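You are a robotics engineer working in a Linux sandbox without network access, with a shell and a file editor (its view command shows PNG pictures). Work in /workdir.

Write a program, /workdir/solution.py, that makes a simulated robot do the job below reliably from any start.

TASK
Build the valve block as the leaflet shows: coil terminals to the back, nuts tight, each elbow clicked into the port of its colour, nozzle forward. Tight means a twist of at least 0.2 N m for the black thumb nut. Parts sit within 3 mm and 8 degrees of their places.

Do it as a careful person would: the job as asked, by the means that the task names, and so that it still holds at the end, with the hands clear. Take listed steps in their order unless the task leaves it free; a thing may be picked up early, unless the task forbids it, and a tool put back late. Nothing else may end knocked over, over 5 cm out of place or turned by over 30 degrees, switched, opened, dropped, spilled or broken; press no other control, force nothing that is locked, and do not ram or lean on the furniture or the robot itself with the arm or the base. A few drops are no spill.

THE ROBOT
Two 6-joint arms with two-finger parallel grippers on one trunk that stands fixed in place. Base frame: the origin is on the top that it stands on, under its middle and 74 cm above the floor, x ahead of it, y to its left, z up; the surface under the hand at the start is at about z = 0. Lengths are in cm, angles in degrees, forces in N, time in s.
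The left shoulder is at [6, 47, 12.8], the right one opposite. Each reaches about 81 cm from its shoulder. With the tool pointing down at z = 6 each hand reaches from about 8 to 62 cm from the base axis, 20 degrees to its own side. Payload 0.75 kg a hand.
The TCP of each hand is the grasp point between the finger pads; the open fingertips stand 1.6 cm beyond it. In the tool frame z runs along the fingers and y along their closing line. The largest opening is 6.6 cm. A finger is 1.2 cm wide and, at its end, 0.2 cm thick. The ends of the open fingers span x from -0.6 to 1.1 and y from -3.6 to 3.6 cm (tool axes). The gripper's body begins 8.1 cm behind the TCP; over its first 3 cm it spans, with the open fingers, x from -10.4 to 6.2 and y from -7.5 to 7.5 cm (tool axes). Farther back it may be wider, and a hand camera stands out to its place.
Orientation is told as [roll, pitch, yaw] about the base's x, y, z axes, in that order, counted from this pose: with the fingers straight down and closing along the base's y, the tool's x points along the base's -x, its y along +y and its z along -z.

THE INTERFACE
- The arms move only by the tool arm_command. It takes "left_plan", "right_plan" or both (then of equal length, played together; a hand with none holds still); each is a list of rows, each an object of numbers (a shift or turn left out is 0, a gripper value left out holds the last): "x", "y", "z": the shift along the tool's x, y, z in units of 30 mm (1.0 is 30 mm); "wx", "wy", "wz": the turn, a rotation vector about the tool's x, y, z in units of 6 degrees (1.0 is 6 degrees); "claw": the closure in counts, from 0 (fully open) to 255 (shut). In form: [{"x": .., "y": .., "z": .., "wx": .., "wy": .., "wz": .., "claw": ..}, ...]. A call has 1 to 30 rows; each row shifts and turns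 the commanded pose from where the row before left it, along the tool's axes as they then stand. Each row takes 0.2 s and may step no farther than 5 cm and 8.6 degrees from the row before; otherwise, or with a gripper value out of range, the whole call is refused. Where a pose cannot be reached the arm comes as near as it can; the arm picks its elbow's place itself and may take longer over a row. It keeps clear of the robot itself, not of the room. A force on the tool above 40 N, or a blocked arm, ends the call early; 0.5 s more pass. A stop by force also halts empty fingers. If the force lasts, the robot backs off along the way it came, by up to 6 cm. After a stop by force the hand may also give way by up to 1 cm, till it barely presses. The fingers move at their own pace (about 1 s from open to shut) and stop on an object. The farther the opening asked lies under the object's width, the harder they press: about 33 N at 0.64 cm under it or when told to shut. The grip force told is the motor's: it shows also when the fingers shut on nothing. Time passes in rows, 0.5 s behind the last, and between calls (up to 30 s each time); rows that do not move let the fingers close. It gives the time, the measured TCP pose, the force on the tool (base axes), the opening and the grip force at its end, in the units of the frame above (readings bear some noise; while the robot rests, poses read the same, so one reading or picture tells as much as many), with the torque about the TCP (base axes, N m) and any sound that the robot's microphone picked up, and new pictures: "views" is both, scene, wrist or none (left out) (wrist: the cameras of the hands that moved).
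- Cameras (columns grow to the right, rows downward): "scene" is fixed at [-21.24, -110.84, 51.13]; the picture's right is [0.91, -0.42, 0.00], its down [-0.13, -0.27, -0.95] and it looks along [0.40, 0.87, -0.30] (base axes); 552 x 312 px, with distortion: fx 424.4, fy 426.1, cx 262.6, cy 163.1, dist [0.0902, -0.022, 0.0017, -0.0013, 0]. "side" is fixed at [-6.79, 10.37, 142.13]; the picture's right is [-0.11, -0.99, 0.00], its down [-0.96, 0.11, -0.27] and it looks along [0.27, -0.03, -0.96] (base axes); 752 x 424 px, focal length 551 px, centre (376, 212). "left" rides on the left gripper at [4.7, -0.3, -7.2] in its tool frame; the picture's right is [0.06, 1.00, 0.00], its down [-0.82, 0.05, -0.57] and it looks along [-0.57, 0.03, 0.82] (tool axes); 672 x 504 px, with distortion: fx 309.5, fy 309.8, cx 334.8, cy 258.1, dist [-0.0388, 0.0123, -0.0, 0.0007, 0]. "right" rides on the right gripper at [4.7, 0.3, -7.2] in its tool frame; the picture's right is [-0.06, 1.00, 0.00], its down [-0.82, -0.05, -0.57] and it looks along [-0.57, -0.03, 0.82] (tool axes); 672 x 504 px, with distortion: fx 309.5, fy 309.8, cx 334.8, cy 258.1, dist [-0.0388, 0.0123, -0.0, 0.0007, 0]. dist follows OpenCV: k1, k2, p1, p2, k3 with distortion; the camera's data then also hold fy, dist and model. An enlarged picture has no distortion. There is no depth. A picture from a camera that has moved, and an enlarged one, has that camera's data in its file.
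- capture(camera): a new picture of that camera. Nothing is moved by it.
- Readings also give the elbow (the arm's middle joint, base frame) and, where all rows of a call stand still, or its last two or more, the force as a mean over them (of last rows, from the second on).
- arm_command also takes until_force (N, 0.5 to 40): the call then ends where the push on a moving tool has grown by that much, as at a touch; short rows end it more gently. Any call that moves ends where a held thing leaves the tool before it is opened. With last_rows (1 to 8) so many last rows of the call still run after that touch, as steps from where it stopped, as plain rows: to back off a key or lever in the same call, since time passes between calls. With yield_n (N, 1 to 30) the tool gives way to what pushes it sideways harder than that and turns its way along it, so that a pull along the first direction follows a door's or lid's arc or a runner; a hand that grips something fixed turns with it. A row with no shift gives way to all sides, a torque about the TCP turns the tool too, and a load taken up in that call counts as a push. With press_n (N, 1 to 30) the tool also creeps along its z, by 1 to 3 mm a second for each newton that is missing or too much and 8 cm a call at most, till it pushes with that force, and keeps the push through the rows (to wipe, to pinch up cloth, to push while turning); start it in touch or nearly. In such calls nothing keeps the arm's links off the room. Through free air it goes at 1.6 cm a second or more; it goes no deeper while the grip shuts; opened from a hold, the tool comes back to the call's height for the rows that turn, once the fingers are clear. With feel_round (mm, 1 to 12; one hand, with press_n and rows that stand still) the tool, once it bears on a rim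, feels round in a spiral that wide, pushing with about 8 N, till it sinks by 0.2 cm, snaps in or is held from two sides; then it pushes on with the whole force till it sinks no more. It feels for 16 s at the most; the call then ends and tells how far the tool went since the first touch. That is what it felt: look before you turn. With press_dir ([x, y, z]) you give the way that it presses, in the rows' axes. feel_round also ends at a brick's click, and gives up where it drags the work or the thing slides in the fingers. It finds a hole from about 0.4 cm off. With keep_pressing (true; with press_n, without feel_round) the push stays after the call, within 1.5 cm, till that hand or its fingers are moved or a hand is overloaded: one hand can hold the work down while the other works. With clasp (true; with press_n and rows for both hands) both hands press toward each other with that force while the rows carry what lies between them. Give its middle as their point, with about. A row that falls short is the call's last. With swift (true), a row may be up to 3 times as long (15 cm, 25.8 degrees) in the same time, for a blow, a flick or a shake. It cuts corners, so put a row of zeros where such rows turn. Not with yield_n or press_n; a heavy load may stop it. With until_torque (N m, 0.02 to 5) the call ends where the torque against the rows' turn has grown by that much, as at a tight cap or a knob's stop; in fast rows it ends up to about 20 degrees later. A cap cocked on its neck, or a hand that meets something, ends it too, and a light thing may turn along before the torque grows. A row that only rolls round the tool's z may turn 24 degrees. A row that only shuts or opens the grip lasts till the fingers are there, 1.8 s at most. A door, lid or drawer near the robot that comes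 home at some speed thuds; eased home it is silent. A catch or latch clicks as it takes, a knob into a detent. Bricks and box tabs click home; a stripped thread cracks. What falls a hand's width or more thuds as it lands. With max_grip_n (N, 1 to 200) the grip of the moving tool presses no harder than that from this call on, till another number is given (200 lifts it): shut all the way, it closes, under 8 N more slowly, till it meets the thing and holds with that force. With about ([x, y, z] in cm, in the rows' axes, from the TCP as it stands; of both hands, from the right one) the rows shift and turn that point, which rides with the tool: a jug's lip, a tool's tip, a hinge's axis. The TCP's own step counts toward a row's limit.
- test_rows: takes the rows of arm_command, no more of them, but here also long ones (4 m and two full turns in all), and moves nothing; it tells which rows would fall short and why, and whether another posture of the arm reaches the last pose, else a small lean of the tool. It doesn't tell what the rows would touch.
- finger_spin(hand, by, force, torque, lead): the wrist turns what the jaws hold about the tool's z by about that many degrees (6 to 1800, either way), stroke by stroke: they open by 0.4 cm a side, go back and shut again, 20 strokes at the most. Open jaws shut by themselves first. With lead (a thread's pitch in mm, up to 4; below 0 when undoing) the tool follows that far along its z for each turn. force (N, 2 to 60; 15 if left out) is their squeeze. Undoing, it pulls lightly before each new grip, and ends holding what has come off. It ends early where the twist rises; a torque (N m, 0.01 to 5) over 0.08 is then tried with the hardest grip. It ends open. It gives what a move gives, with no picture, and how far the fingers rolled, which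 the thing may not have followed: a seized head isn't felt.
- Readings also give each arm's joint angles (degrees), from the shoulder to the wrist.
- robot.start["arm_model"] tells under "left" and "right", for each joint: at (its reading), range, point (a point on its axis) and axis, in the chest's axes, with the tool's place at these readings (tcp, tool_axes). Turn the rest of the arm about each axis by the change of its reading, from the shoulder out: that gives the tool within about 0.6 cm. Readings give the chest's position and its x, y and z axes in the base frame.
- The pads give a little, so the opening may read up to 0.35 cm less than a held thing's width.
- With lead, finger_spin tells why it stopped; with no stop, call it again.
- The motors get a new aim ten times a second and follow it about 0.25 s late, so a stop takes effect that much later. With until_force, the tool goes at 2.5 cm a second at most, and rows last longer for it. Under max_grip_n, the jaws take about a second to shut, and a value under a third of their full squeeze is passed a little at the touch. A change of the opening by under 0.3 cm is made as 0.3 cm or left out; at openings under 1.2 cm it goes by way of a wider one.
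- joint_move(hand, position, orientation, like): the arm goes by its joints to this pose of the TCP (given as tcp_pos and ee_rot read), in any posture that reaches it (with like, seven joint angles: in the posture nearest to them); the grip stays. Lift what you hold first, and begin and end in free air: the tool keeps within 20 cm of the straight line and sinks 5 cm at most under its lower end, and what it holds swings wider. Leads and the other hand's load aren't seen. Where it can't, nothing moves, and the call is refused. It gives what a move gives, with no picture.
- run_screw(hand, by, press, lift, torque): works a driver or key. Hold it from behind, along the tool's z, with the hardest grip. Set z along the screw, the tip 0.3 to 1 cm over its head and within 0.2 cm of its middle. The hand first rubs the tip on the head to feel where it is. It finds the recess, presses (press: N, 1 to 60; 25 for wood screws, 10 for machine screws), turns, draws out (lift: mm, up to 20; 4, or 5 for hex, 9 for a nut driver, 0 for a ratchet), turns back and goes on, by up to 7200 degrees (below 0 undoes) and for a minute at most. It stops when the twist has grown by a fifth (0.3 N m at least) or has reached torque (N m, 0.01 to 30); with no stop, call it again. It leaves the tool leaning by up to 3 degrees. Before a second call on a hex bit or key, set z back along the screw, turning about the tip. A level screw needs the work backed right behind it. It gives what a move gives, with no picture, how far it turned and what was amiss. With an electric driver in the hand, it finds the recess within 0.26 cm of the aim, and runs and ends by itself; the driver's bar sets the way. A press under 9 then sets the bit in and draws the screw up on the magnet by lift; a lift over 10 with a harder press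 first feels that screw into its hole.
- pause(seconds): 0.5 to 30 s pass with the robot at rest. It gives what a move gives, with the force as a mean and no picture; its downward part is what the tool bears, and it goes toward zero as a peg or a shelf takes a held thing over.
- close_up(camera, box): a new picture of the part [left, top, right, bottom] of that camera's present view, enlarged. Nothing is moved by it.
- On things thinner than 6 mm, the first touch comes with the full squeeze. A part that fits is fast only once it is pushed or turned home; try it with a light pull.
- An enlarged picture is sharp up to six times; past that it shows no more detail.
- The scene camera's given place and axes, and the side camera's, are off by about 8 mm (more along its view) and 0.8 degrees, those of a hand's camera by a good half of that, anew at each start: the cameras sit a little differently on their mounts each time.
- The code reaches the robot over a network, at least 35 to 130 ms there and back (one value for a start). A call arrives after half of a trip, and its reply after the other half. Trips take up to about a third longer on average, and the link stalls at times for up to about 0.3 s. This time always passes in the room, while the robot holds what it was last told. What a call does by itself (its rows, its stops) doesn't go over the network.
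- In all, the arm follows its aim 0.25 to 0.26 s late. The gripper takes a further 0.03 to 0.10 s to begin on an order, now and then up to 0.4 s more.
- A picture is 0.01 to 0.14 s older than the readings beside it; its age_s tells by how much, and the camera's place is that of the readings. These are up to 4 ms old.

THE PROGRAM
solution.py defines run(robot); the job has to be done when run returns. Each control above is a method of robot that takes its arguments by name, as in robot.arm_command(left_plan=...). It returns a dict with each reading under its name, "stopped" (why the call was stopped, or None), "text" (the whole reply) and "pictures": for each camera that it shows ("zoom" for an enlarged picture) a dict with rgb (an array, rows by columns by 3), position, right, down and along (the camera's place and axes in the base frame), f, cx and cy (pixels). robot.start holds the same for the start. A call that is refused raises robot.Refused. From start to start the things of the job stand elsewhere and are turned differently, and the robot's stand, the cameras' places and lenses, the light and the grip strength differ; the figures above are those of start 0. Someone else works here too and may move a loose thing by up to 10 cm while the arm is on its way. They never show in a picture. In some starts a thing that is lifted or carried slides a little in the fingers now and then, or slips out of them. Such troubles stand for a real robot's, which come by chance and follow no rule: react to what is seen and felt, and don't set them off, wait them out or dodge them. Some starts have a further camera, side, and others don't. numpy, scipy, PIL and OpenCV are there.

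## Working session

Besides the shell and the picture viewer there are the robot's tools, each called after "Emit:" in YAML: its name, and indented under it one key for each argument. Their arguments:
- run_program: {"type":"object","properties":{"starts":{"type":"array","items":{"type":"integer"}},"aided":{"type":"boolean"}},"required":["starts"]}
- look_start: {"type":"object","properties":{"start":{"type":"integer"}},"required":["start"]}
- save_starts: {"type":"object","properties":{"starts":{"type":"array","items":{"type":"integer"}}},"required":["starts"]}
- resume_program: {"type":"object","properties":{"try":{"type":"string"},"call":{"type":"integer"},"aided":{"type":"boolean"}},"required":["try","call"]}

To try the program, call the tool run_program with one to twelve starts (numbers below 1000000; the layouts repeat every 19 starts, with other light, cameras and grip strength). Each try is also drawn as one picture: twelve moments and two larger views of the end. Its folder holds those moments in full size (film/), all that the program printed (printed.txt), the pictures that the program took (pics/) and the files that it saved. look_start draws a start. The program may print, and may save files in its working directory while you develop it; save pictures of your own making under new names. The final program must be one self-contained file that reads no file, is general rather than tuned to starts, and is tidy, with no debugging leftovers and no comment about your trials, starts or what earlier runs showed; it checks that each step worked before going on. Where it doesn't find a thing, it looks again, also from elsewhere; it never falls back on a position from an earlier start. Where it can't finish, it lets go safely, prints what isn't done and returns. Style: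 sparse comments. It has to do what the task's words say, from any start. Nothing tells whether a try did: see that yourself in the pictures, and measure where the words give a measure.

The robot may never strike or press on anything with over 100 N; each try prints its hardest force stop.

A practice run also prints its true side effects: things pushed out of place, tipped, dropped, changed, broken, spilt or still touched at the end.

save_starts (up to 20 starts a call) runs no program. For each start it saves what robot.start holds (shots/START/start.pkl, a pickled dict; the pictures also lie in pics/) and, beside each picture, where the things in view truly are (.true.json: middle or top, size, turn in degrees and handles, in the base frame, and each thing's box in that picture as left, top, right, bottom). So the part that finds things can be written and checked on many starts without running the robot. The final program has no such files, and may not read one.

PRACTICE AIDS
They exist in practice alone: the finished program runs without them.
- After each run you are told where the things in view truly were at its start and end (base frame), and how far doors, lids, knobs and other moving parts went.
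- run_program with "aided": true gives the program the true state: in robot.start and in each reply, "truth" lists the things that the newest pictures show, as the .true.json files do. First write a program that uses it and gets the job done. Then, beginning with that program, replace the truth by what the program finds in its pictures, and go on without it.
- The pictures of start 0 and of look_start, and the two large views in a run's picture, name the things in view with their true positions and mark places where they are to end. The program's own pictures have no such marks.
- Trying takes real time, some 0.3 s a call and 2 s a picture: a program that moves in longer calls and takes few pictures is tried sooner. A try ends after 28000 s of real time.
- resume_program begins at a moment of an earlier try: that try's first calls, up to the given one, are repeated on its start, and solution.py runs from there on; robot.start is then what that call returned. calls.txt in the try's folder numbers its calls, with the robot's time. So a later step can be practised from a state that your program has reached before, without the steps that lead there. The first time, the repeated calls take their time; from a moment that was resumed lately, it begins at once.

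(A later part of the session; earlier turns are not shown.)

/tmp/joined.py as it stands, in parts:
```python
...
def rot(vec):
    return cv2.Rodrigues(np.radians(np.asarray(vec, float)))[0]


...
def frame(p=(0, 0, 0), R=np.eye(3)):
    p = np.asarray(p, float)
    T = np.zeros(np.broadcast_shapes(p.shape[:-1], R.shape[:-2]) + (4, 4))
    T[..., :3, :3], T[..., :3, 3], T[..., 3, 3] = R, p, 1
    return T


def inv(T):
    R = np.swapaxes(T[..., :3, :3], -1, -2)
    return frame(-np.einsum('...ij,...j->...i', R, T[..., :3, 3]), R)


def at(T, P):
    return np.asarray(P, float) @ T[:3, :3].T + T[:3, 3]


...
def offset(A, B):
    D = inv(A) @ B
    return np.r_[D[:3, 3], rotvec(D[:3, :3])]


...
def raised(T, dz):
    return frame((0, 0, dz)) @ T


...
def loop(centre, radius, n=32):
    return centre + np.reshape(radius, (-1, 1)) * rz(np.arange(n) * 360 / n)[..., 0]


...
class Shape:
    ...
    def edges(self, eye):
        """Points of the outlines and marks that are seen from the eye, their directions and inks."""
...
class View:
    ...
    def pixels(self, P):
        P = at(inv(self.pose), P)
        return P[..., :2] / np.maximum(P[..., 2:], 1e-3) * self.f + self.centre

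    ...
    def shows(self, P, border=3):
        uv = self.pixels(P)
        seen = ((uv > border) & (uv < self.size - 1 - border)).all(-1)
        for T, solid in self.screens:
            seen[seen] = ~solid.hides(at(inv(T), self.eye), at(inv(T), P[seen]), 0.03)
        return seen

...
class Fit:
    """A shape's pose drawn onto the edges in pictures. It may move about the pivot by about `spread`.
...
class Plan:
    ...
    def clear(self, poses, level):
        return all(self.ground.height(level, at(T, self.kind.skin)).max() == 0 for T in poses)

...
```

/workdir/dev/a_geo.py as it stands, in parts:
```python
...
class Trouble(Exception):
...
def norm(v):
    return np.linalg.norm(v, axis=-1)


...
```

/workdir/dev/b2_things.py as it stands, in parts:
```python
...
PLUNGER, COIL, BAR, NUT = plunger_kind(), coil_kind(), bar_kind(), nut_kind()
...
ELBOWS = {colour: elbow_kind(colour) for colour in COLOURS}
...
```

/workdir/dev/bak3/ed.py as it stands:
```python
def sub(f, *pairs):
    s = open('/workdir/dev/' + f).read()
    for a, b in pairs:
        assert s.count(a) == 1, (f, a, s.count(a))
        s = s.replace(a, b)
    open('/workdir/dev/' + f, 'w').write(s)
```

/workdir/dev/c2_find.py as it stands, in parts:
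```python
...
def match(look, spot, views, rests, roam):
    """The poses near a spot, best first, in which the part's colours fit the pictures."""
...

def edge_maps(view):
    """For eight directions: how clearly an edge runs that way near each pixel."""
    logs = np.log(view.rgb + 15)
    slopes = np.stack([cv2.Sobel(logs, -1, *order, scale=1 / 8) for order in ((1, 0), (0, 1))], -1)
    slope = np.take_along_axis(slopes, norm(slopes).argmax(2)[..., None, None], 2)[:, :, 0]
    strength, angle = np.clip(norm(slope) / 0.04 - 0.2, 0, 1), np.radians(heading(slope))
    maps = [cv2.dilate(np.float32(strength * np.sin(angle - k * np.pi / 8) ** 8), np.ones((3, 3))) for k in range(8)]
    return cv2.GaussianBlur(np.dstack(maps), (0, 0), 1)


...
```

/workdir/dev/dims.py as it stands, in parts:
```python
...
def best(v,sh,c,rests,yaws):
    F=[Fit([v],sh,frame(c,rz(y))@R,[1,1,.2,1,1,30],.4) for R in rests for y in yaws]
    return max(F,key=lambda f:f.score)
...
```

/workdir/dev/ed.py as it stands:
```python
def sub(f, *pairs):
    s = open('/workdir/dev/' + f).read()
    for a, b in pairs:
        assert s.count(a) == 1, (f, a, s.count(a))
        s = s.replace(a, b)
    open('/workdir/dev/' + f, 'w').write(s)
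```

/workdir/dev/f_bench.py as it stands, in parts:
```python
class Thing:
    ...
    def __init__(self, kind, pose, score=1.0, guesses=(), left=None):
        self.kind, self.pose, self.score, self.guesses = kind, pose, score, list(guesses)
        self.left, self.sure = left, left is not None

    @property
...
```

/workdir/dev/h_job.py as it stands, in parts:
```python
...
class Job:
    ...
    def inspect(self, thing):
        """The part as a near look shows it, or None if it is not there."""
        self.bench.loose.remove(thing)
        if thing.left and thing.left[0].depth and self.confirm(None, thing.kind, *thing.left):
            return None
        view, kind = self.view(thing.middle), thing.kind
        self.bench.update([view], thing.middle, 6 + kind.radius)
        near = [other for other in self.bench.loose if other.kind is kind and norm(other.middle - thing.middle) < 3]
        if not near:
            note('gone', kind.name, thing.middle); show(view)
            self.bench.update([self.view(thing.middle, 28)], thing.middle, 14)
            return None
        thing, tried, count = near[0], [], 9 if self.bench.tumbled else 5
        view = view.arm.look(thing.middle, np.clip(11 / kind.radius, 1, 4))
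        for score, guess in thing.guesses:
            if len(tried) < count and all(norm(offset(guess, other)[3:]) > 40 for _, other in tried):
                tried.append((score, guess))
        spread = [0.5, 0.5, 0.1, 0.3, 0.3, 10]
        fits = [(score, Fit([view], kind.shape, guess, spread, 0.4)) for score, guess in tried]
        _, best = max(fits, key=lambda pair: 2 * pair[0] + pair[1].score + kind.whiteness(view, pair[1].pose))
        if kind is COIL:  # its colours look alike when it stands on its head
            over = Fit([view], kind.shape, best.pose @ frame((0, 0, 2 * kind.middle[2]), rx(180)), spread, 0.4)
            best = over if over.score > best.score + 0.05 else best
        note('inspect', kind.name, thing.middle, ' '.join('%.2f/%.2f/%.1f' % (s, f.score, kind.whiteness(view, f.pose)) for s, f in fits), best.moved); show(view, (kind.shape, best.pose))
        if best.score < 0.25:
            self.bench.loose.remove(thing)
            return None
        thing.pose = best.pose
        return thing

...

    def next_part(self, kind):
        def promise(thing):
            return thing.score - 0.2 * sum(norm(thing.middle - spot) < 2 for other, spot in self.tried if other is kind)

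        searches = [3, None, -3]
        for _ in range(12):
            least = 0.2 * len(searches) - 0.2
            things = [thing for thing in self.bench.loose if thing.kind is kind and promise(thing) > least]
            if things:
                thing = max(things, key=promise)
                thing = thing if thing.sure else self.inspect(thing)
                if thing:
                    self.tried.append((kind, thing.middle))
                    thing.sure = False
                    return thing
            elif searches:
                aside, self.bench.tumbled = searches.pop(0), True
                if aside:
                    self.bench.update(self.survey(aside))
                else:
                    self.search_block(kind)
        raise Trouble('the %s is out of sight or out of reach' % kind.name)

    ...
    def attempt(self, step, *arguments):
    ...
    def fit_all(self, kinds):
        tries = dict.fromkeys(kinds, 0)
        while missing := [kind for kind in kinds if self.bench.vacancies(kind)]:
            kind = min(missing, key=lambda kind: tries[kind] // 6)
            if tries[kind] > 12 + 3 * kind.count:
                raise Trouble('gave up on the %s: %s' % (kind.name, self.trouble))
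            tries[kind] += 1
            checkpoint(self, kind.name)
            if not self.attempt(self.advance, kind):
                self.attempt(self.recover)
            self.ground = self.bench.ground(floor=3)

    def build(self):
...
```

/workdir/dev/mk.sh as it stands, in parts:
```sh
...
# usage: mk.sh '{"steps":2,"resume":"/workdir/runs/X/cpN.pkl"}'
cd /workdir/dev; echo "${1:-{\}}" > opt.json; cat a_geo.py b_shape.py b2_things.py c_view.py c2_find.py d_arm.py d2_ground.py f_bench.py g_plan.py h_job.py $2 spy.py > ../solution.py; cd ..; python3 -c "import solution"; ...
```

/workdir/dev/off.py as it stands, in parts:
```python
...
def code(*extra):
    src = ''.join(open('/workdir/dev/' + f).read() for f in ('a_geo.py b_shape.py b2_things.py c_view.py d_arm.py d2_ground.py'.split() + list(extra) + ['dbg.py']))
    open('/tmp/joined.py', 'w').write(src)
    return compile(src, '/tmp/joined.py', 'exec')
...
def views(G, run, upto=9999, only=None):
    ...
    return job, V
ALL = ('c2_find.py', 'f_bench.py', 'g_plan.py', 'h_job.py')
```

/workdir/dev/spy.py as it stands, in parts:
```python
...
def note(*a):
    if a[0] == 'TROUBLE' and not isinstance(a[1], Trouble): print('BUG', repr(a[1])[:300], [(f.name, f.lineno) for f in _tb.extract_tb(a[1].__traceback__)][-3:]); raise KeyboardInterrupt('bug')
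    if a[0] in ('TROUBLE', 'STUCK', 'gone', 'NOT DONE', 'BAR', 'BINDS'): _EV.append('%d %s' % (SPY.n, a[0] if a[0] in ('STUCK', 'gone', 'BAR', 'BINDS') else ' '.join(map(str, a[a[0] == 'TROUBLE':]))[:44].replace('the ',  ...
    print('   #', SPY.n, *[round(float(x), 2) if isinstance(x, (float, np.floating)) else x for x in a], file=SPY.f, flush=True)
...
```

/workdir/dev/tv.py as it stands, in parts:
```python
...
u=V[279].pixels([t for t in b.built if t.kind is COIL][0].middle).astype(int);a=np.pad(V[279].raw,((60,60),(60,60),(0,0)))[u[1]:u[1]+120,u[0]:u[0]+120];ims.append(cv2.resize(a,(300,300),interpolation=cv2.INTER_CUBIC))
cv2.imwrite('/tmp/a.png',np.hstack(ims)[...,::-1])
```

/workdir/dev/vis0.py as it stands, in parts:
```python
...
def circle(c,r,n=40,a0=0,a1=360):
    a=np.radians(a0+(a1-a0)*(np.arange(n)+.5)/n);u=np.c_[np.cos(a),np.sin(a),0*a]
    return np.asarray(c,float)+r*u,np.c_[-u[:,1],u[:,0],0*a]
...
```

```bash
cd /workdir/dev; cat a_geo.py b_shape.py d2_ground.py; cat spy.py
```

```text
"""Builds the air valve block with the two wrist cameras. Lengths are in cm, angles in degrees."""
import itertools
import re

import cv2
import numpy as np
from scipy.optimize import least_squares, lsq_linear
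from scipy.spatial import ConvexHull
from scipy.spatial.transform import Rotation

DOWN = np.diag([-1.0, 1.0, -1.0])


class Trouble(Exception):
    pass


# ---------------------------------------------------------------- geometry

def turn(axis, deg):
    a = np.radians(np.asarray(deg, float))
    i, j = (axis + 1) % 3, (axis + 2) % 3
    R = np.zeros(a.shape + (3, 3))
    R[..., axis, axis] = 1
    R[..., i, i] = R[..., j, j] = np.cos(a)
    R[..., j, i], R[..., i, j] = np.sin(a), -np.sin(a)
    return R


def rx(deg):
    return turn(0, deg)


def ry(deg):
    return turn(1, deg)


def rz(deg):
    return turn(2, deg)


def rot(vec):
    return cv2.Rodrigues(np.radians(np.asarray(vec, float)))[0]


def rotvec(R):
    return np.degrees(Rotation.from_matrix(R).as_rotvec())


def frame(p=(0, 0, 0), R=np.eye(3)):
    p = np.asarray(p, float)
    T = np.zeros(np.broadcast_shapes(p.shape[:-1], R.shape[:-2]) + (4, 4))
    T[..., :3, :3], T[..., :3, 3], T[..., 3, 3] = R, p, 1
    return T


def inv(T):
    R = np.swapaxes(T[..., :3, :3], -1, -2)
    return frame(-np.einsum('...ij,...j->...i', R, T[..., :3, 3]), R)


def at(T, P):
    return np.asarray(P, float) @ T[:3, :3].T + T[:3, 3]


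def twist(d):
    return frame(d[:3], rot(d[3:6]))


def offset(A, B):
    D = inv(A) @ B
    return np.r_[D[:3, 3], rotvec(D[:3, :3])]


def drift(A, B, point):
    """How far a point that rides with the pose shifts in x and y, and how far the pose turns about the upright."""
    return np.r_[(at(B, point) - at(A, point))[:2], rotvec(B[:3, :3] @ A[:3, :3].T)[2]]


def raised(T, dz):
    return frame((0, 0, dz)) @ T


def heading(v):
    return np.degrees(np.arctan2(v[..., 1], v[..., 0]))


def wrap(deg):
    return (deg + 180) % 360 - 180


def norm(v):
    return np.linalg.norm(v, axis=-1)


def tool(p, yaw=0.0, pitch=0.0, roll=0.0):
    return frame(p, rz(yaw) @ ry(pitch) @ rx(roll) @ DOWN)


def between(A, B, t):
    return frame(A[:3, 3] + t * (B[:3, 3] - A[:3, 3]), A[:3, :3] @ rot(t * offset(A, B)[3:]))


class Chain:
    """Waist, shoulder, elbow and a three-axis wrist."""

    def __init__(self, model, chest):
        pts = np.array(model['point']) + chest
        self.shoulder = pts[1]
        upper = pts[3] - pts[1]
        self.links = norm(upper), norm(pts[5] - pts[3]), norm(model['tcp'] + np.array(chest) - pts[5])
        self.crook = np.degrees(np.arctan2(norm(upper[:2]), upper[2])) - model['at'][1]
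        self.limits = np.array(model['range'])[[0, 1, 3, 4, 5, 6]]

    def points(self, q):
        base = rz(q[..., 0])
        fore = base @ ry(q[..., 1] + q[..., 2])
        elbow = self.shoulder + self.links[0] * (base @ ry(q[..., 1] + self.crook))[..., 2]
        return elbow, elbow + self.links[1] * fore[..., 2], fore @ rz(q[..., 3]) @ ry(q[..., 4]) @ rz(q[..., 5])

    def fk(self, q):
        _, wrist, R = self.points(np.asarray(q, float))
        return frame(wrist + self.links[2] * R[..., 2], R)

    def ik(self, T):
        """Joint angles, and by how much the wrist lies inside the arm's reach."""
        a, b, c = self.links
        w = T[..., :3, 3] - c * T[..., :3, 2] - self.shoulder
        d = np.minimum(norm(w), a + b - 1e-6)
        bend = np.degrees(np.arccos(np.clip((d * d - a * a - b * b) / (2 * a * b), -1, 1)))
        upper = np.degrees(np.arctan2(norm(w[..., :2]), w[..., 2])
                           - np.arccos(np.clip((d * d + a * a - b * b) / (2 * a * d), -1, 1)))
        W = np.swapaxes(rz(heading(w)) @ ry(upper + bend), -1, -2) @ T[..., :3, :3]
        wrist = np.degrees([np.arctan2(W[..., 1, 2], W[..., 0, 2]), np.arccos(np.clip(W[..., 2, 2], -1, 1)),
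                            np.arctan2(W[..., 2, 1], -W[..., 2, 0])])
        return np.stack([heading(w), upper - self.crook, bend + self.crook, *wrist], -1), a + b - norm(w)


# ---------------------------------------------------------------- shapes

# How the logarithm of the colour changes on crossing an edge inward.
INK = {name: np.array(v) / max(norm(np.array(v, float)), 1) for name, v in dict(
    any=(0, 0, 0), dark=(-1, -1, -1), light=(1, 1, 1), grey=(2, -1, 0), orange=(1, 0, -1),
    red=(2, -1, -1), yellow=(1, 1, -2), green=(-1, 2, -1), blue=(-1, -1, 2)).items()}


class Solid:
    """A convex body."""

    def __init__(self, points, ink='any'):
        hull = ConvexHull(points)
        self.points, self.ink = hull.points[hull.vertices], ink
        self.planes = np.unique(hull.equations.round(4), axis=0)

    def hides(self, eye, P, grow, far=1):
        gap = -(self.planes[:, :3] @ eye + self.planes[:, 3] - grow)
        rate = (P - eye) @ self.planes[:, :3].T
        t = gap / np.where(np.abs(rate) < 1e-9, 1e-9, rate)
        return np.where(rate < 0, t, 0).max(1) < np.where(rate >= 0, t, far).min(1).clip(max=far)

    def outline(self, eye):
        rays = self.points - eye
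        ahead, across, _ = np.linalg.svd(rays.mean(0)[None])[2]
        flat = np.c_[rays @ across, rays @ np.cross(across, ahead)] / (rays @ ahead)[:, None]
        flat[:, 0] *= np.sign(ahead @ rays[0])
        return self.points[cv2.convexHull((flat * 500).astype(np.float32), returnPoints=False)[:, 0]]


def loop(centre, radius, n=32):
    return centre + np.reshape(radius, (-1, 1)) * rz(np.arange(n) * 360 / n)[..., 0]


def oblong(x, y, z, cut=0.0):
    corners = [(x[1], y[1] - cut), (x[1] - cut, y[1]), (x[0] + cut, y[1]), (x[0], y[1] - cut),
               (x[0], y[0] + cut), (x[0] + cut, y[0]), (x[1] - cut, y[0]), (x[1], y[0] + cut)]
    return np.c_[corners, np.full(8, z)][::1 if cut else 2]


def lathe(profile, ink='any', T=np.eye(4)):
    return Solid(at(T, np.vstack([loop((0, 0, z), r, 24) for r, z in profile])), ink)


def box(x, y, z, ink='any', cut=0.0, bevel=0.0):
    inner = np.add(x, (bevel, -bevel)), np.add(y, (bevel, -bevel))
    return Solid(np.vstack([oblong(*inner, h, max(cut - bevel, 0)) for h in z]
                           + [oblong(x, y, h, cut) for h in (z[0] + bevel, z[1] - bevel)]), ink)


def along(polygon, step):
    """Points and directions along a closed polygon."""
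    side = np.roll(polygon, -1, 0) - polygon
    length = norm(side)
    ends = np.cumsum(length)
    s = np.arange(step / 2, ends[-1], step)
    i = np.searchsorted(ends, s)
    direction = side[i] / length[i, None]
    return polygon[i] + (s - ends[i] + length[i])[:, None] * direction, direction


class Shape:
    """Convex solids, and marks: polygons that run anticlockwise round the normal of their face."""

    def __init__(self, solids, marks=(), step=0.12):
        self.solids, self.marks, self.step = solids, marks, step

    def edges(self, eye):
        """Points of the outlines and marks that are seen from the eye, their directions and inks."""
        lines = [(solid.outline(eye), solid.ink, solid) for solid in self.solids]
        lines += [(P, ink, None) for P, ink in self.marks if np.cross(P[1] - P[0], P[2] - P[1]) @ (eye - P[0]) > 0]
        out = []
        for polygon, ink, own in lines:
            P, D = along(polygon, self.step)
            seen = np.ones(len(P), bool)
            for solid in self.solids:
                if solid is not own:
                    seen &= ~solid.hides(eye, P, -0.02, 9 if own and solid.ink == ink else 1)
            out.append(np.c_[P, D, np.tile(INK[ink], (len(P), 1))][seen])
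        return np.hsplit(np.vstack(out), 3)


class Ground:
    """How high things stand over the bench, on grids that widen them by a tight, a fair and a roomy margin."""

    CELL, CORNER, SIZE, MARGINS = 0.125, np.array([-25, -75]), (880, 1200), (0.05, 0.45, 1.2)

    def __init__(self, obstacles, floor=0.0):
        self.maps = [np.full(self.SIZE, floor, np.float32) for _ in self.MARGINS]
        for outline, top in sorted(obstacles, key=lambda obstacle: obstacle[1]):
            rim = [self.cells(outline)[:, ::-1].astype(np.int32)]
            for heights, margin in zip(self.maps, self.MARGINS):
                cv2.fillPoly(heights, rim, max(float(top), floor))
                cv2.polylines(heights, rim, True, max(float(top), floor), int(2 * margin / self.CELL) + 1)

    @classmethod
    def cells(cls, P):
        return np.clip((P[..., :2] - cls.CORNER) / cls.CELL + 0.5, 0, np.array(cls.SIZE) - 1).astype(int)

    def height(self, level, P):
        i = self.cells(P)
        return self.maps[level][i[..., 0], i[..., 1]]

    def gap(self, level, poses, P):
        """The least height of the points over the ground, in each of the poses."""
        P = P @ np.swapaxes(poses[:, :3, :3], 1, 2) + poses[:, None, :3, 3]
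        return (P[..., 2] - self.height(level, P)).min(1)

    def free(self, poses, opening, load=None, room=0.8):
        """In which poses the hand and its load have so much room below them."""
        points = hand_points(opening) + ((at(load.hold, load.kind.skin),) if load else ())
        return self.gap(2, poses, np.vstack(points)) > room

    def cramp(self, poses, opening):
        """What it costs the hand to work in these poses; infinite where it would touch something."""
        tips, body = hand_points(opening)
        tight, fair, roomy = (self.gap(level, poses, tips) for level in range(3))
        near, far = (self.gap(level, poses, body) for level in (1, 2))
        cost = np.clip(0.25 - tight, 0, 1) * 4 + 1.5 * (fair < -0.1) + 0.5 * (roomy < -0.1) + np.clip(2 - far, 0, 2)
        return np.where((tight > -0.05) & (near > 0.5), cost, np.inf)


def outlines(T, solids):
    placed = [at(T, solid.points) for solid in solids]
    return [(cv2.convexHull(np.float32(P[:, :2]))[:, 0], P[:, 2].max()) for P in placed]


import pickle as _pk, sys as _sys, traceback as _tb, os as _os, json as _js, time as _tm
np.set_printoptions(precision=2, suppress=True, linewidth=200)
_OPT = _js.load(open('/workdir/dev/opt.json')) if _os.path.exists('/workdir/dev/opt.json') else {}
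_EV = []
class Spy:
    def __init__(s, robot):
        s.robot, s.start, s.Refused, s.n, s.k = robot, robot.start, robot.Refused, 0, 0
        if 'resume' in _OPT: s.start = dict(s.start, pictures={c: robot.capture(camera=c)['pictures'][c] for c in ('left', 'right')})
        s.f = open('spy.txt', 'w'); s.p = open('views.pkl', 'wb')
        global SPY; SPY = s
    def __getattr__(s, name):
        def call(**k):
            r = getattr(s.robot, name)(**k); s.n += 1
            fr = [f.name for f in _tb.extract_stack()[:-1] if f.filename.endswith('solution.py')][3:]
            h = 'left' if 'left_plan' in k else 'right' if 'right_plan' in k else k.get('hand')
            o = {a: (len(b) if a.endswith('plan') else b) for a, b in k.items() if a != 'box'}
            extra = [l for l in r['text'].split('\n') if l and not l.startswith(('t:', 'left_', 'right_', 'chest', 'stops so')) and 'joints allow' not in l]
            print(s.n, r.get('t'), '>'.join(fr), name, o, *([r[h + x] for x in ('_tcp_pos', '_ee_rot', '_force', '_opening')] if h and h + '_force' in r else []), ' | '.join(extra)[:600] if h else '', file=s.f, flush=True)
            return r
        return call
def note(*a):
    if a[0] == 'TROUBLE' and not isinstance(a[1], Trouble): print('BUG', repr(a[1])[:300], [(f.name, f.lineno) for f in _tb.extract_tb(a[1].__traceback__)][-3:]); raise KeyboardInterrupt('bug')
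    if a[0] in ('TROUBLE', 'STUCK', 'gone', 'NOT DONE', 'BAR', 'BINDS'): _EV.append('%d %s' % (SPY.n, a[0] if a[0] in ('STUCK', 'gone', 'BAR', 'BINDS') else ' '.join(map(str, a[a[0] == 'TROUBLE':]))[:44].replace('the ', '')))
    print('   #', SPY.n, *[round(float(x), 2) if isinstance(x, (float, np.floating)) else x for x in a], file=SPY.f, flush=True)
def show(v, *pairs):
    _pk.dump(dict(n=SPY.n, fits=[T for _, T in pairs]), SPY.p)
    im = np.ascontiguousarray(v.raw).copy()
    for (shape, T), col in zip(pairs, [(255, 0, 255), (255, 255, 0), (0, 255, 255)]):
        P = at(T, shape.edges(at(inv(T), v.eye))[0])
        for u in v.pixels(P[v.shows(P)]): cv2.circle(im, tuple(np.round(u * 16).astype(int).tolist()), 12, col, -1, cv2.LINE_AA, 4)
    cv2.imwrite('v%03d.jpg' % SPY.n, im[..., ::-1])
_KINDS = {k.name: k for k in [PLUNGER, COIL, BAR, NUT, RACK, *ELBOWS.values()]}
class _P(_pk.Pickler):
    def persistent_id(s, o):
        if isinstance(o, Spy): return 'robot'
        if isinstance(o, Kind): return o.name
        if isinstance(o, type) and globals().get(o.__name__) is o: return '.' + o.__name__
        if isinstance(o, (Ground, Plan, Exception, Grasp, View)): return 'ground'
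        if isinstance(o, dict) and 'left_tcp_pos' in o: return 'reply'
class _U(_pk.Unpickler):
    def persistent_load(s, i):
        return SPY if i == 'robot' else None if i in ('ground', 'reply') else globals()[i[1:]] if i[0] == '.' else _KINDS[i]
def checkpoint(job, tag):
    note('=== checkpoint', tag)
    _P(open('cp%d.pkl' % SPY.n, 'wb')).dump((job, SPY.start))if 0 else _P(open('cp%d.pkl' % SPY.n, 'wb')).dump(job)
    SPY.k += 1
    if SPY.k > _OPT.get('steps', 999): raise KeyboardInterrupt('enough')
def resumed(robot):
    if 'resume' not in _OPT: return None
    job = _U(open(_OPT['resume'], 'rb')).load(); SPY.n = int(_OPT['resume'].split('cp')[-1][:-4])
    job.ground = job.bench.ground(floor=3); job.tried = [t for t in job.tried if len(t) == 2]; job.tight = getattr(job, 'tight', 0); job.trouble = None; job.used = []; job.clicked = getattr(job, 'clicked', set())
    for a in job.arms: a.reply = robot.start; a.last_seen = None; a.clicked = job.clicked; a.part = None
    job.bench.tumbled = getattr(job.bench, 'tumbled', False)
    for t in job.bench.loose: t.sure = getattr(t, 'sure', False); t.left = getattr(t, 'left', None)
    return job
_look = Arm.look
def look(self, *a, **k):
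    v = _look(self, *a, **k)
    _pk.dump(dict(n=SPY.n, side=self.side, q=v.q, opening=v.opening, jpg=cv2.imencode('.png', v.raw)[1], f=v.f, centre=v.centre, pose=v.pose, hand=v.hand), SPY.p); SPY.p.flush()
    return v
Arm.look = look
_run = run
def run(robot):
    try: _run(Spy(robot))
    except KeyboardInterrupt as e: print('halted at', SPY.n, e)
    finally: print(SPY.n, 'calls;', len(_EV), 'events:', '; '.join(_EV[:5] + _EV[5:][-1:]))
_follow = Arm.follow
def follow(self, legs, *a, **k):
    q, lag = self.q.copy(), self.lag.copy(); r = _follow(self, legs, *a, **k)
    d = legs[-1][-1] - legs[-1][-2]
    print(_js.dumps([self.side, *[np.round(v, 3).tolist() for v in (q, lag, legs[-1][-1], d, self.q)], len(legs), self.load is not None, a]), file=open('moves.txt', 'a'))
    return r
Arm.follow = follow
_play = Arm.play
def play(self, *a, **k):
    r = _play(self, *a, **k)
    if r: print(_js.dumps([self.side, self.q.round(3).tolist(), self.behind.round(3).tolist(), self.reply[self.side + '_force'], self.reply[self.side + '_moment'], self.load is not None]), file=open('forces.txt', 'a'))
    return r
Arm.play = play
```

```bash
cd /workdir/dev; cat > e_prop.py <<'EOF'
from ed import sub
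sub('c2_find.py', ('''def edge_maps(view):''', '''def propped(view, kind, poses):
    """The best fit near these poses for a part that lies on the mat with one side and on something else with the other."""
    fits = []
    for pose, axis in itertools.product(poses, loop((0, 0, 0), 1, 6)):
        middle = frame(at(pose, kind.middle))
        T = middle @ frame(R=rot(20 * axis)) @ inv(middle) @ pose
        for _ in range(2):
            T = raised(T, -at(T, kind.points)[:, 2].min())
            fit = Fit([view], kind.shape, T, [0.4, 0.4, 0.1, 7, 7, 7], 0.4, frame(at(T, kind.middle)))
            T = fit.pose
        fits.append(fit)
    return max(fits, key=lambda fit: fit.score)


def edge_maps(view):'''))
EOF
PYTHONPATH=. python3 e_prop.py
cat > t54.py <<'EOF'
from off import *
import numpy as np, re
np.set_printoptions(precision=2, suppress=True, linewidth=200)
exec(code(*ALL))
K = {k.name: k for k in [PLUNGER, COIL, BAR, NUT, *ELBOWS.values()]}
for d in sorted(sum([glob.glob('/workdir/runs/%s*' % r) for r in sys.argv[1:]], [])):
    if not os.path.exists(d + '/spy.txt'): continue
    ns = {}
    for l in open(d + '/spy.txt'):
        m = re.match(r'\s+# (\d+) inspect (.*?) \[', l)
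        if m:
            fs = [float(x.split('/')[1]) for x in re.findall(r'-?\d\.\d\d/\d\.\d\d/\d\.\d', l)]
            if max(fs) < 0.6: ns[int(m[1])] = K[m[2]]
    if not ns: continue
    for n, v in views(globals(), os.path.basename(d), max(ns), set(ns)).items():
        kind = ns[n]; T = v.fits[0]; sp = [0.5, 0.5, 0.1, 0.3, 0.3, 10]
        a = Fit([v], kind.shape, T, sp, 0.4); t = time.time(); b = propped(v, kind, [T])
        print(os.path.basename(d), n, kind.name, '%.2f %.2f' % (a.score, b.score), offset(T, b.pose), at(b.pose, kind.middle), '%.1fs' % (time.time() - t), flush=True)
EOF
python3 t54.py 072 071 069 068 2>&1 | head -80
```

```text
071_start312 88 plunger 0.52 0.71 [ 0.11  -0.292  0.046 -7.21  -1.957 12.696] [18.062 24.417  1.159] 1.0s
071_start312 147 plunger 0.55 0.70 [-0.482  0.34  -0.136  6.846  9.523  2.3  ] [12.383 23.668  1.197] 1.0s
071_start313 125 plunger 0.51 0.72 [-0.437  0.039 -0.062  0.698 10.388 -4.892] [ 8.944 16.011  1.168] 2.1s
071_start313 156 plunger 0.54 0.71 [  0.274   0.224  -0.012   6.759  -4.646 -26.679] [17.168 -7.499  1.156] 2.1s
071_start314 88 plunger 0.50 0.71 [-0.331  0.222  0.06   5.923  7.721  4.981] [12.038 21.6    1.227] 2.1s
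071_start314 116 plunger 0.61 0.72 [  0.407  -0.027  -0.111   1.027  -8.391 -13.805] [26.301 36.057  1.235] 2.1s
071_start315 145 plunger 0.59 0.72 [ 0.133 -0.297  0.124 -7.365 -3.799 -7.225] [24.066 20.032  1.236] 1.5s
071_start316 117 plunger 0.48 0.71 [ 0.235  0.119  0.051  1.982 -6.44   8.643] [26.174 -1.12   1.386] 2.1s
071_start317 364 coil 0.46 0.52 [-0.042 -0.385 -0.062 -6.673 -0.312  6.45 ] [22.318 -7.681  1.589] 1.8s
071_start318 114 plunger 0.59 0.71 [ 0.379 -0.03  -0.193  0.811 -7.182 -4.031] [26.358 22.473  1.157] 2.1s
071_start318 141 plunger 0.60 0.70 [ 0.351  0.005  0.04   0.113 -7.412  0.048] [31.886 18.936  1.388] 1.2s
071_start318 169 plunger 0.64 0.70 [  0.247  -0.041   0.038  -0.595  -5.045 -14.593] [30.462 22.452  1.393] 1.0s
071_start319 88 plunger 0.54 0.55 [  0.367  -0.46    0.212 -12.284  -6.819  16.616] [17.893 26.889  1.297] 2.3s
071_start319 116 plunger 0.61 0.71 [ 0.37  -0.007 -0.209  0.706 -6.285 -0.617] [27.781 33.424  1.143] 1.0s
071_start320 148 plunger 0.62 0.72 [ 0.395  0.006 -0.11  -0.258 -8.182  9.609] [37.18  40.209  1.235] 2.6s
071_start321 207 coil 0.05 0.04 [  0.371   0.575   0.53   20.635 -11.392  -2.683] [17.684 19.301  1.875] 2.4s
071_start321 350 coil 0.42 0.47 [  0.1    -0.312   0.025  -0.351  -0.58  -15.831] [20.707 34.838  1.769] 2.1s
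071_start322 112 plunger 0.57 0.83 [ 0.005 -0.029  0.04  -0.115 -0.262 19.633] [23.61  35.077  1.401] 1.4s
071_start322 406 nut 0.59 0.62 [ -0.025  -0.29    0.154 -13.15    2.07    0.784] [ 12.155 -29.086   0.869] 1.0s
071_start323 88 plunger 0.59 0.65 [  0.658  -0.419   0.163  -7.584 -16.561 -14.871] [17.425 24.115  1.222] 1.0s
072_start324 117 plunger 0.57 0.63 [-0.097 -0.074  0.01  -1.453  1.844 11.272] [21.366 22.852  1.368] 1.0s
072_start324 327 coil 0.30 0.37 [  0.864   0.106   0.86    1.786 -26.143   0.348] [25.052 14.36   1.977] 1.3s
072_start324 334 coil 0.48 0.51 [ 0.293  0.402 -0.014 -0.21  -0.984 23.642] [25.139 14.32   1.973] 1.3s
072_start324 382 coil 0.40 0.50 [ 0.312  0.314  0.013 -1.435 -0.385 26.363] [25.143 14.274  1.927] 1.3s
072_start324 439 coil 0.26 0.35 [  0.604  -0.048   0.473  -0.831 -22.405   0.267] [25.183 14.326  1.898] 1.4s
072_start324 483 coil 0.36 0.50 [ 0.334  0.086 -0.007 -0.911 -0.623 26.583] [25.15  14.263  1.663] 2.9s
072_start324 580 coil 0.43 0.49 [ 0.315  0.316  0.018 -1.299 -0.503 26.014] [25.155 14.29   1.92 ] 2.0s
072_start325 120 plunger 0.48 0.71 [-0.425  0.395 -0.032  8.901  7.798 12.084] [13.488 13.123  1.299] 2.4s
072_start325 147 plunger 0.56 0.73 [ 0.103 -0.365 -0.108 -7.582 -1.501 13.735] [24.675 10.277  1.24 ] 2.4s
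072_start326 88 plunger 0.64 0.62 [  0.596   0.058  -0.16    2.287 -12.524   4.561] [17.902 18.427  1.166] 2.7s
072_start327 146 plunger 0.61 0.70 [ 0.32   0.005  0.044 -0.077 -6.369 -2.865] [27.334 31.792  1.396] 1.8s
072_start328 149 plunger 0.52 0.69 [  0.268   0.018   0.027   1.068  -5.611 -18.316] [39.905 37.879  1.383] 1.7s
072_start329 178 plunger 0.51 0.72 [ 0.337 -0.053  0.117 -1.88  -8.234  1.195] [25.794 40.133  1.262] 1.2s
072_start330 115 plunger 0.61 0.63 [ 0.423  0.002  0.056  0.87  -8.908 -6.044] [22.801 12.944  1.398] 0.9s
072_start331 153 plunger 0.54 0.71 [ 0.187 -0.133 -0.036 -3.828 -3.975 15.404] [18.085 24.494  1.159] 0.9s
072_start333 151 plunger 0.58 0.72 [  0.52   -0.117  -0.176  -2.136 -10.1     4.392] [26.365 35.94   1.162] 0.9s
072_start334 88 plunger 0.62 0.71 [-0.318  0.319  0.17   7.252  8.239 -6.892] [10.938 16.058  1.301] 1.9s
072_start334 240 plunger 0.61 0.64 [ -0.045   0.029   0.032   0.182   1.254 -13.131] [17.378 11.794  1.392] 1.0s
072_start335 121 plunger 0.45 0.70 [ 0.299  0.038  0.27  -0.165 -7.317  9.324] [26.268 -1.135  1.384] 1.0s
```

```bash
cd /workdir/dev; cat > t55.py <<'EOF'
from off import *
import numpy as np, re
np.set_printoptions(precision=2, suppress=True, linewidth=200)
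exec(code(*ALL))
V = views(globals(), '072_start324', 490, {327, 330, 334, 337, 382, 385, 483, 487})
ims = []
for a, b in (334, 337), (382, 385), (483, 487), (334, 330):
    v = V[a]; p = propped(v, COIL, [v.fits[0]])
    h = Fit([V[b]], COIL.shape, p.pose, [0.4, 0.4, 0.1, 0.3, 0.3, 5], 0.6)
    h2 = Fit([V[b]], COIL.shape, p.pose, [0.4, 0.4, 0.2, 3, 3, 5], 0.6)
    print(a, b, p.score, h.score, h.moved, h2.score, h2.moved)
    for w, T in (v, p.pose), (V[b], h.pose):
        im = np.ascontiguousarray(w.raw).copy()
        P = at(T, COIL.shape.edges(at(inv(T), w.eye))[0])
        for u in w.pixels(P[w.shows(P)]): cv2.circle(im, tuple(np.round(u * 16).astype(int).tolist()), 14, (255, 0, 255), -1, cv2.LINE_AA, 4)
        ims.append(cv2.resize(im[..., ::-1], (480, 360)))
cv2.imwrite('/tmp/a.png', np.vstack([np.hstack(ims[0::2]), np.hstack(ims[1::2])]))
EOF
python3 t55.py
```

```text
334 337 0.5118855523013037 0.36156850442812244 [ 0.008 -0.034 -0.024  0.75  -0.254  1.732  0.006] 0.36353902676184896 [ 0.014 -0.055 -0.041  1.339 -0.206  1.442  0.003]
382 385 0.49590579451943917 0.25069885831335875 [ 0.025 -0.024 -0.036  0.477 -0.007  1.316  0.009] 0.3830113516613319 [ 0.024 -0.016 -0.005  3.369  0.831  1.336  0.   ]
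483 487 0.5048570746273487 0.47595545899108926 [ 0.024  0.063  0.026  0.75  -0.086 -0.378 -0.007] 0.5198471667407991 [ 0.005  0.06   0.111  1.952  1.661 -0.478 -0.008]
334 330 0.5118855523013037 0.5305138900823455 [-0.016 -0.004 -0.035  0.241  0.434 -0.098  0.008] 0.6010036262948525 [ 0.009 -0.012 -0.072  1.482  3.199 -0.163  0.004]
```

View /tmp/a.png

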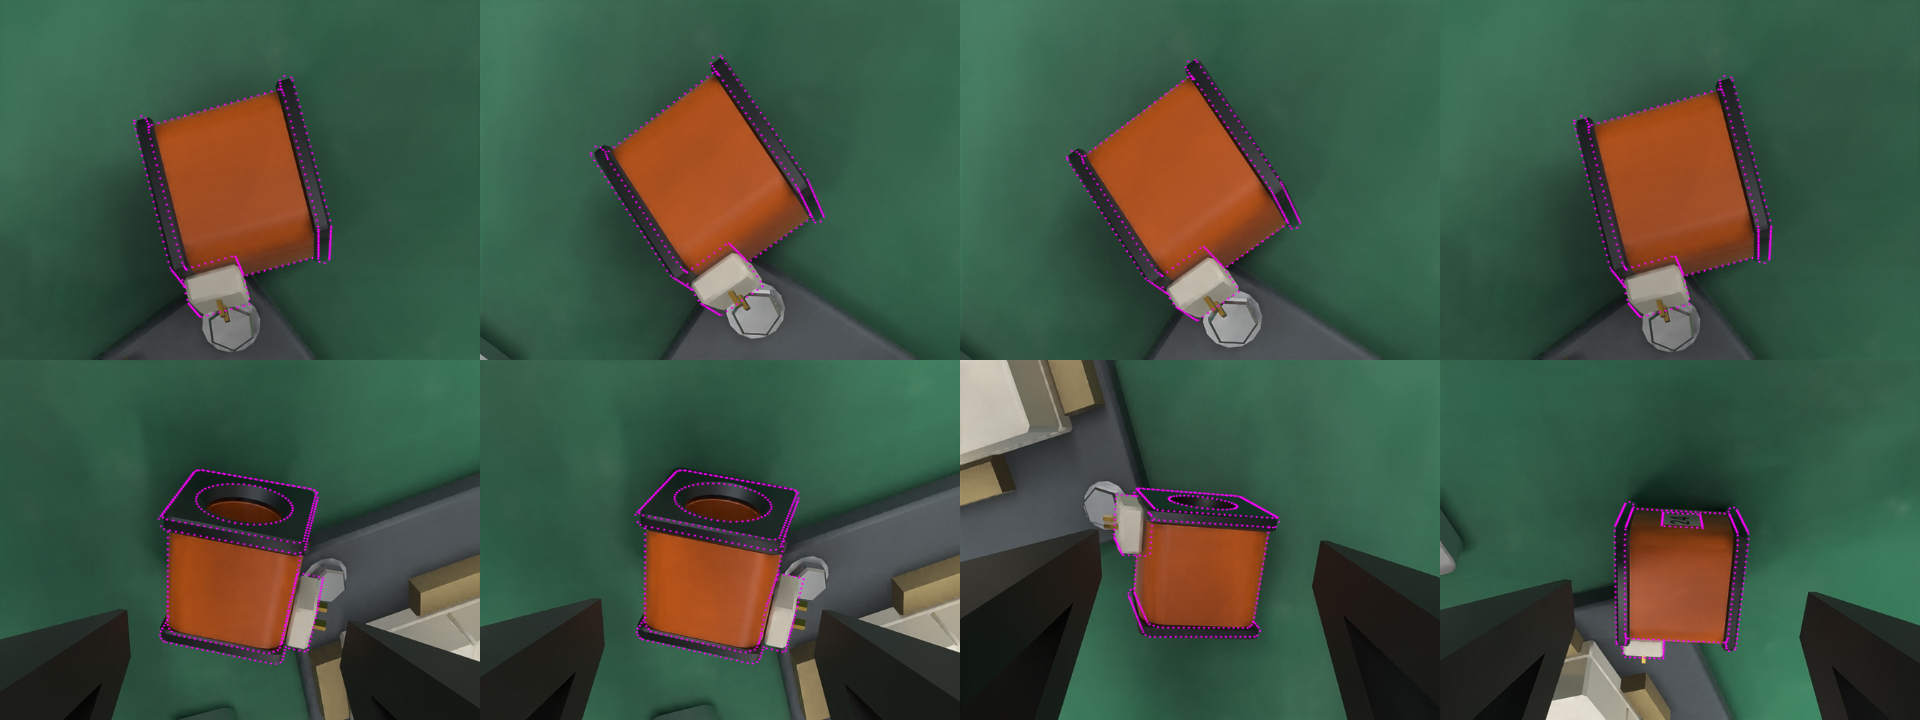

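```bash
cd /workdir/dev; cat > e_prop2.py <<'EOF'
from ed import sub
sub('c2_find.py', ('''    """The best fit near these poses for a part that lies on the mat with one side and on something else with the other."""''',
 '''    """The best fit near these poses for a part that has one side on the mat and leans on something."""'''))
sub('a_geo.py', ('''class Trouble(Exception):
    pass
''', '''class Trouble(Exception):
    pass


class Missing(Trouble):
    pass
'''))
sub('f_bench.py', ('''        self.left, self.sure = left, left is not None
''', '''        self.left, self.sure, self.wobble = left, left is not None, 0.3
'''))
sub('h_job.py',
('''        note('inspect', kind.name''', '''        if best.score < 0.5 and self.tries(thing):
            leaning = propped(view, kind, [fit.pose for _, fit in sorted(fits, key=lambda pair: -pair[1].score)[:4]])
            note('propped?', best.score, leaning.score, offset(best.pose, leaning.pose))
            best, thing.wobble = (leaning, 3) if leaning.score > best.score + 0.02 else (best, thing.wobble)
        note('inspect', kind.name'''),
('''    def next_part(self, kind):
        def promise(thing):
            return thing.score - 0.2 * sum(norm(thing.middle - spot) < 2 for other, spot in self.tried if other is kind)
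''', '''    def tries(self, thing):
        return sum(norm(thing.middle - spot) < 2 for kind, spot in self.tried if kind is thing.kind)

    def next_part(self, kind):
        def promise(thing):
            return thing.score - 0.2 * self.tries(thing)
'''),
('''        raise Trouble('the %s is out of sight or out of reach' % kind.name)''', '''        self.tried.clear()
        raise Missing('the %s is out of sight or out of reach' % kind.name)'''),
('''[0.4, 0.4, 0.1, 0.3, 0.3, 5], 0.6)
        note('hover\'''', '''[0.4, 0.4, 0.1, thing.wobble, thing.wobble, 5], 0.6)
        note('hover\''''),
('''            if not self.attempt(self.advance, kind):
                self.attempt(self.recover)
''', '''            if not self.attempt(self.advance, kind):
                tries[kind] += 3 * isinstance(self.trouble, Missing)
                self.attempt(self.recover)
'''))
sub('spy.py', ("t.left = getattr(t, 'left', None)", "t.left = getattr(t, 'left', None); t.wobble = getattr(t, 'wobble', 0.3)"))
EOF
PYTHONPATH=. python3 e_prop2.py; grep -n '^ *\(32[0-9]\|330\)' ../runs/072_start324/calls.txt | cut -c1-150; ls ../runs/072_start324/cp3*; ./mk.sh '{"resume":"/workdir/runs/072_start324/cp323.pkl","steps":9}'
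```

```text
320:320 452.6 s arm_command
321:321 454.4 s arm_command
322:322 455.9 s arm_command
323:323 456.0 s close_up
324:324 456.7 s test_rows
325:325 460.1 s arm_command
326:326 460.1 s capture
327:327 461.2 s close_up
328:328 462.5 s test_rows
329:329 467.7 s arm_command
330:330 467.7 s close_up
../runs/072_start324/cp323.pkl
../runs/072_start324/cp330.pkl
../runs/072_start324/cp337.pkl
../runs/072_start324/cp385.pkl
```

Emit:
resume_program:
  try: "072_start324"
  call: 322

```text
start 324: the program ran to its end; ended at 969 s after 278 calls; force stops 0; side effects: none; picture: runs/073_start324/film.png
truly, at the start (base frame, cm): valve plunger middle [26.5, 33.8, 1.4], turned -108.0 degrees; valve coil middle [25.3, 18.4, 1.4], turned -55.0 degrees; valve plunger middle [30.5, 39.3, 1.4], turned 126.0 degrees; valve coil middle [31.3, 15.9, 1.4], turned -78.0 degrees; valve plunger middle [15.7, 8.2, 1.4], turned 39.0 degrees; valve coil middle [23.6, 27.7, 1.4], turned 110.0 degrees; valve plunger middle [21.3, 22.9, 1.4], turned 137.0 degrees; valve coil middle [12.1, 33.2, 1.4], turned 133.0 degrees; clamp bar middle [21.4, -1.9, 0.5], turned -97.0 degrees; red hose elbow middle [50.0, -24.5, 0.8], turned -163.0 degrees; yellow hose elbow middle [28.2, -18.5, 0.8], turned 64.0 degrees; green hose elbow middle [29.3, -39.4, 0.8], turned 141.0 degrees; blue hose elbow middle [46.0, -31.2, 0.8], turned 111.0 degrees; black thumb nut middle [31.2, -26.2, 0.8], turned -132.0 degrees; black thumb nut middle [23.0, -22.1, 0.8], turned -179.0 degrees; leaflet middle [48.7, 6.9, 13.3], turned -94.0 degrees
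truly, at the end (base frame, cm): valve coil middle [32.1, -6.1, 4.4], turned -91.0 degrees; valve coil middle [32.1, -2.0, 4.4], turned -90.0 degrees; valve plunger middle [31.9, 5.9, 4.4], turned 122.0 degrees; valve coil middle [32.1, 2.0, 4.4], turned -91.0 degrees; valve plunger middle [31.9, 2.0, 4.4], turned 174.0 degrees; valve coil middle [32.2, 6.0, 4.4], turned -90.0 degrees; clamp bar middle [31.8, 0.0, 6.2], turned -90.0 degrees; red hose elbow middle [50.0, -24.5, 0.8], turned -163.0 degrees; yellow hose elbow middle [28.2, -18.5, 0.8], turned 64.0 degrees; green hose elbow middle [29.3, -39.4, 0.8], turned 141.0 degrees; blue hose elbow middle [46.0, -31.2, 0.8], turned 111.0 degrees; black thumb nut middle [31.9, -9.6, 7.5], turned -132.0 degrees; black thumb nut middle [31.9, 9.6, 7.4], turned -4.0 degrees; air manifold middle [31.3, 0.0, 4.6], turned -90.0 degrees; leaflet middle [48.7, 6.9, 13.3], turned -94.0 degrees; parts bin middle [55.0, 55.0, 4.3], turned -92.0 degrees
Setback: no grasp brings the coil to its seat.
Setback: the bar slipped out of the fingers.
halted at 599 enough
599 calls; 2 events: 327 no grasp brings coil to its seat; 404 bar slipped out of fingers
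```

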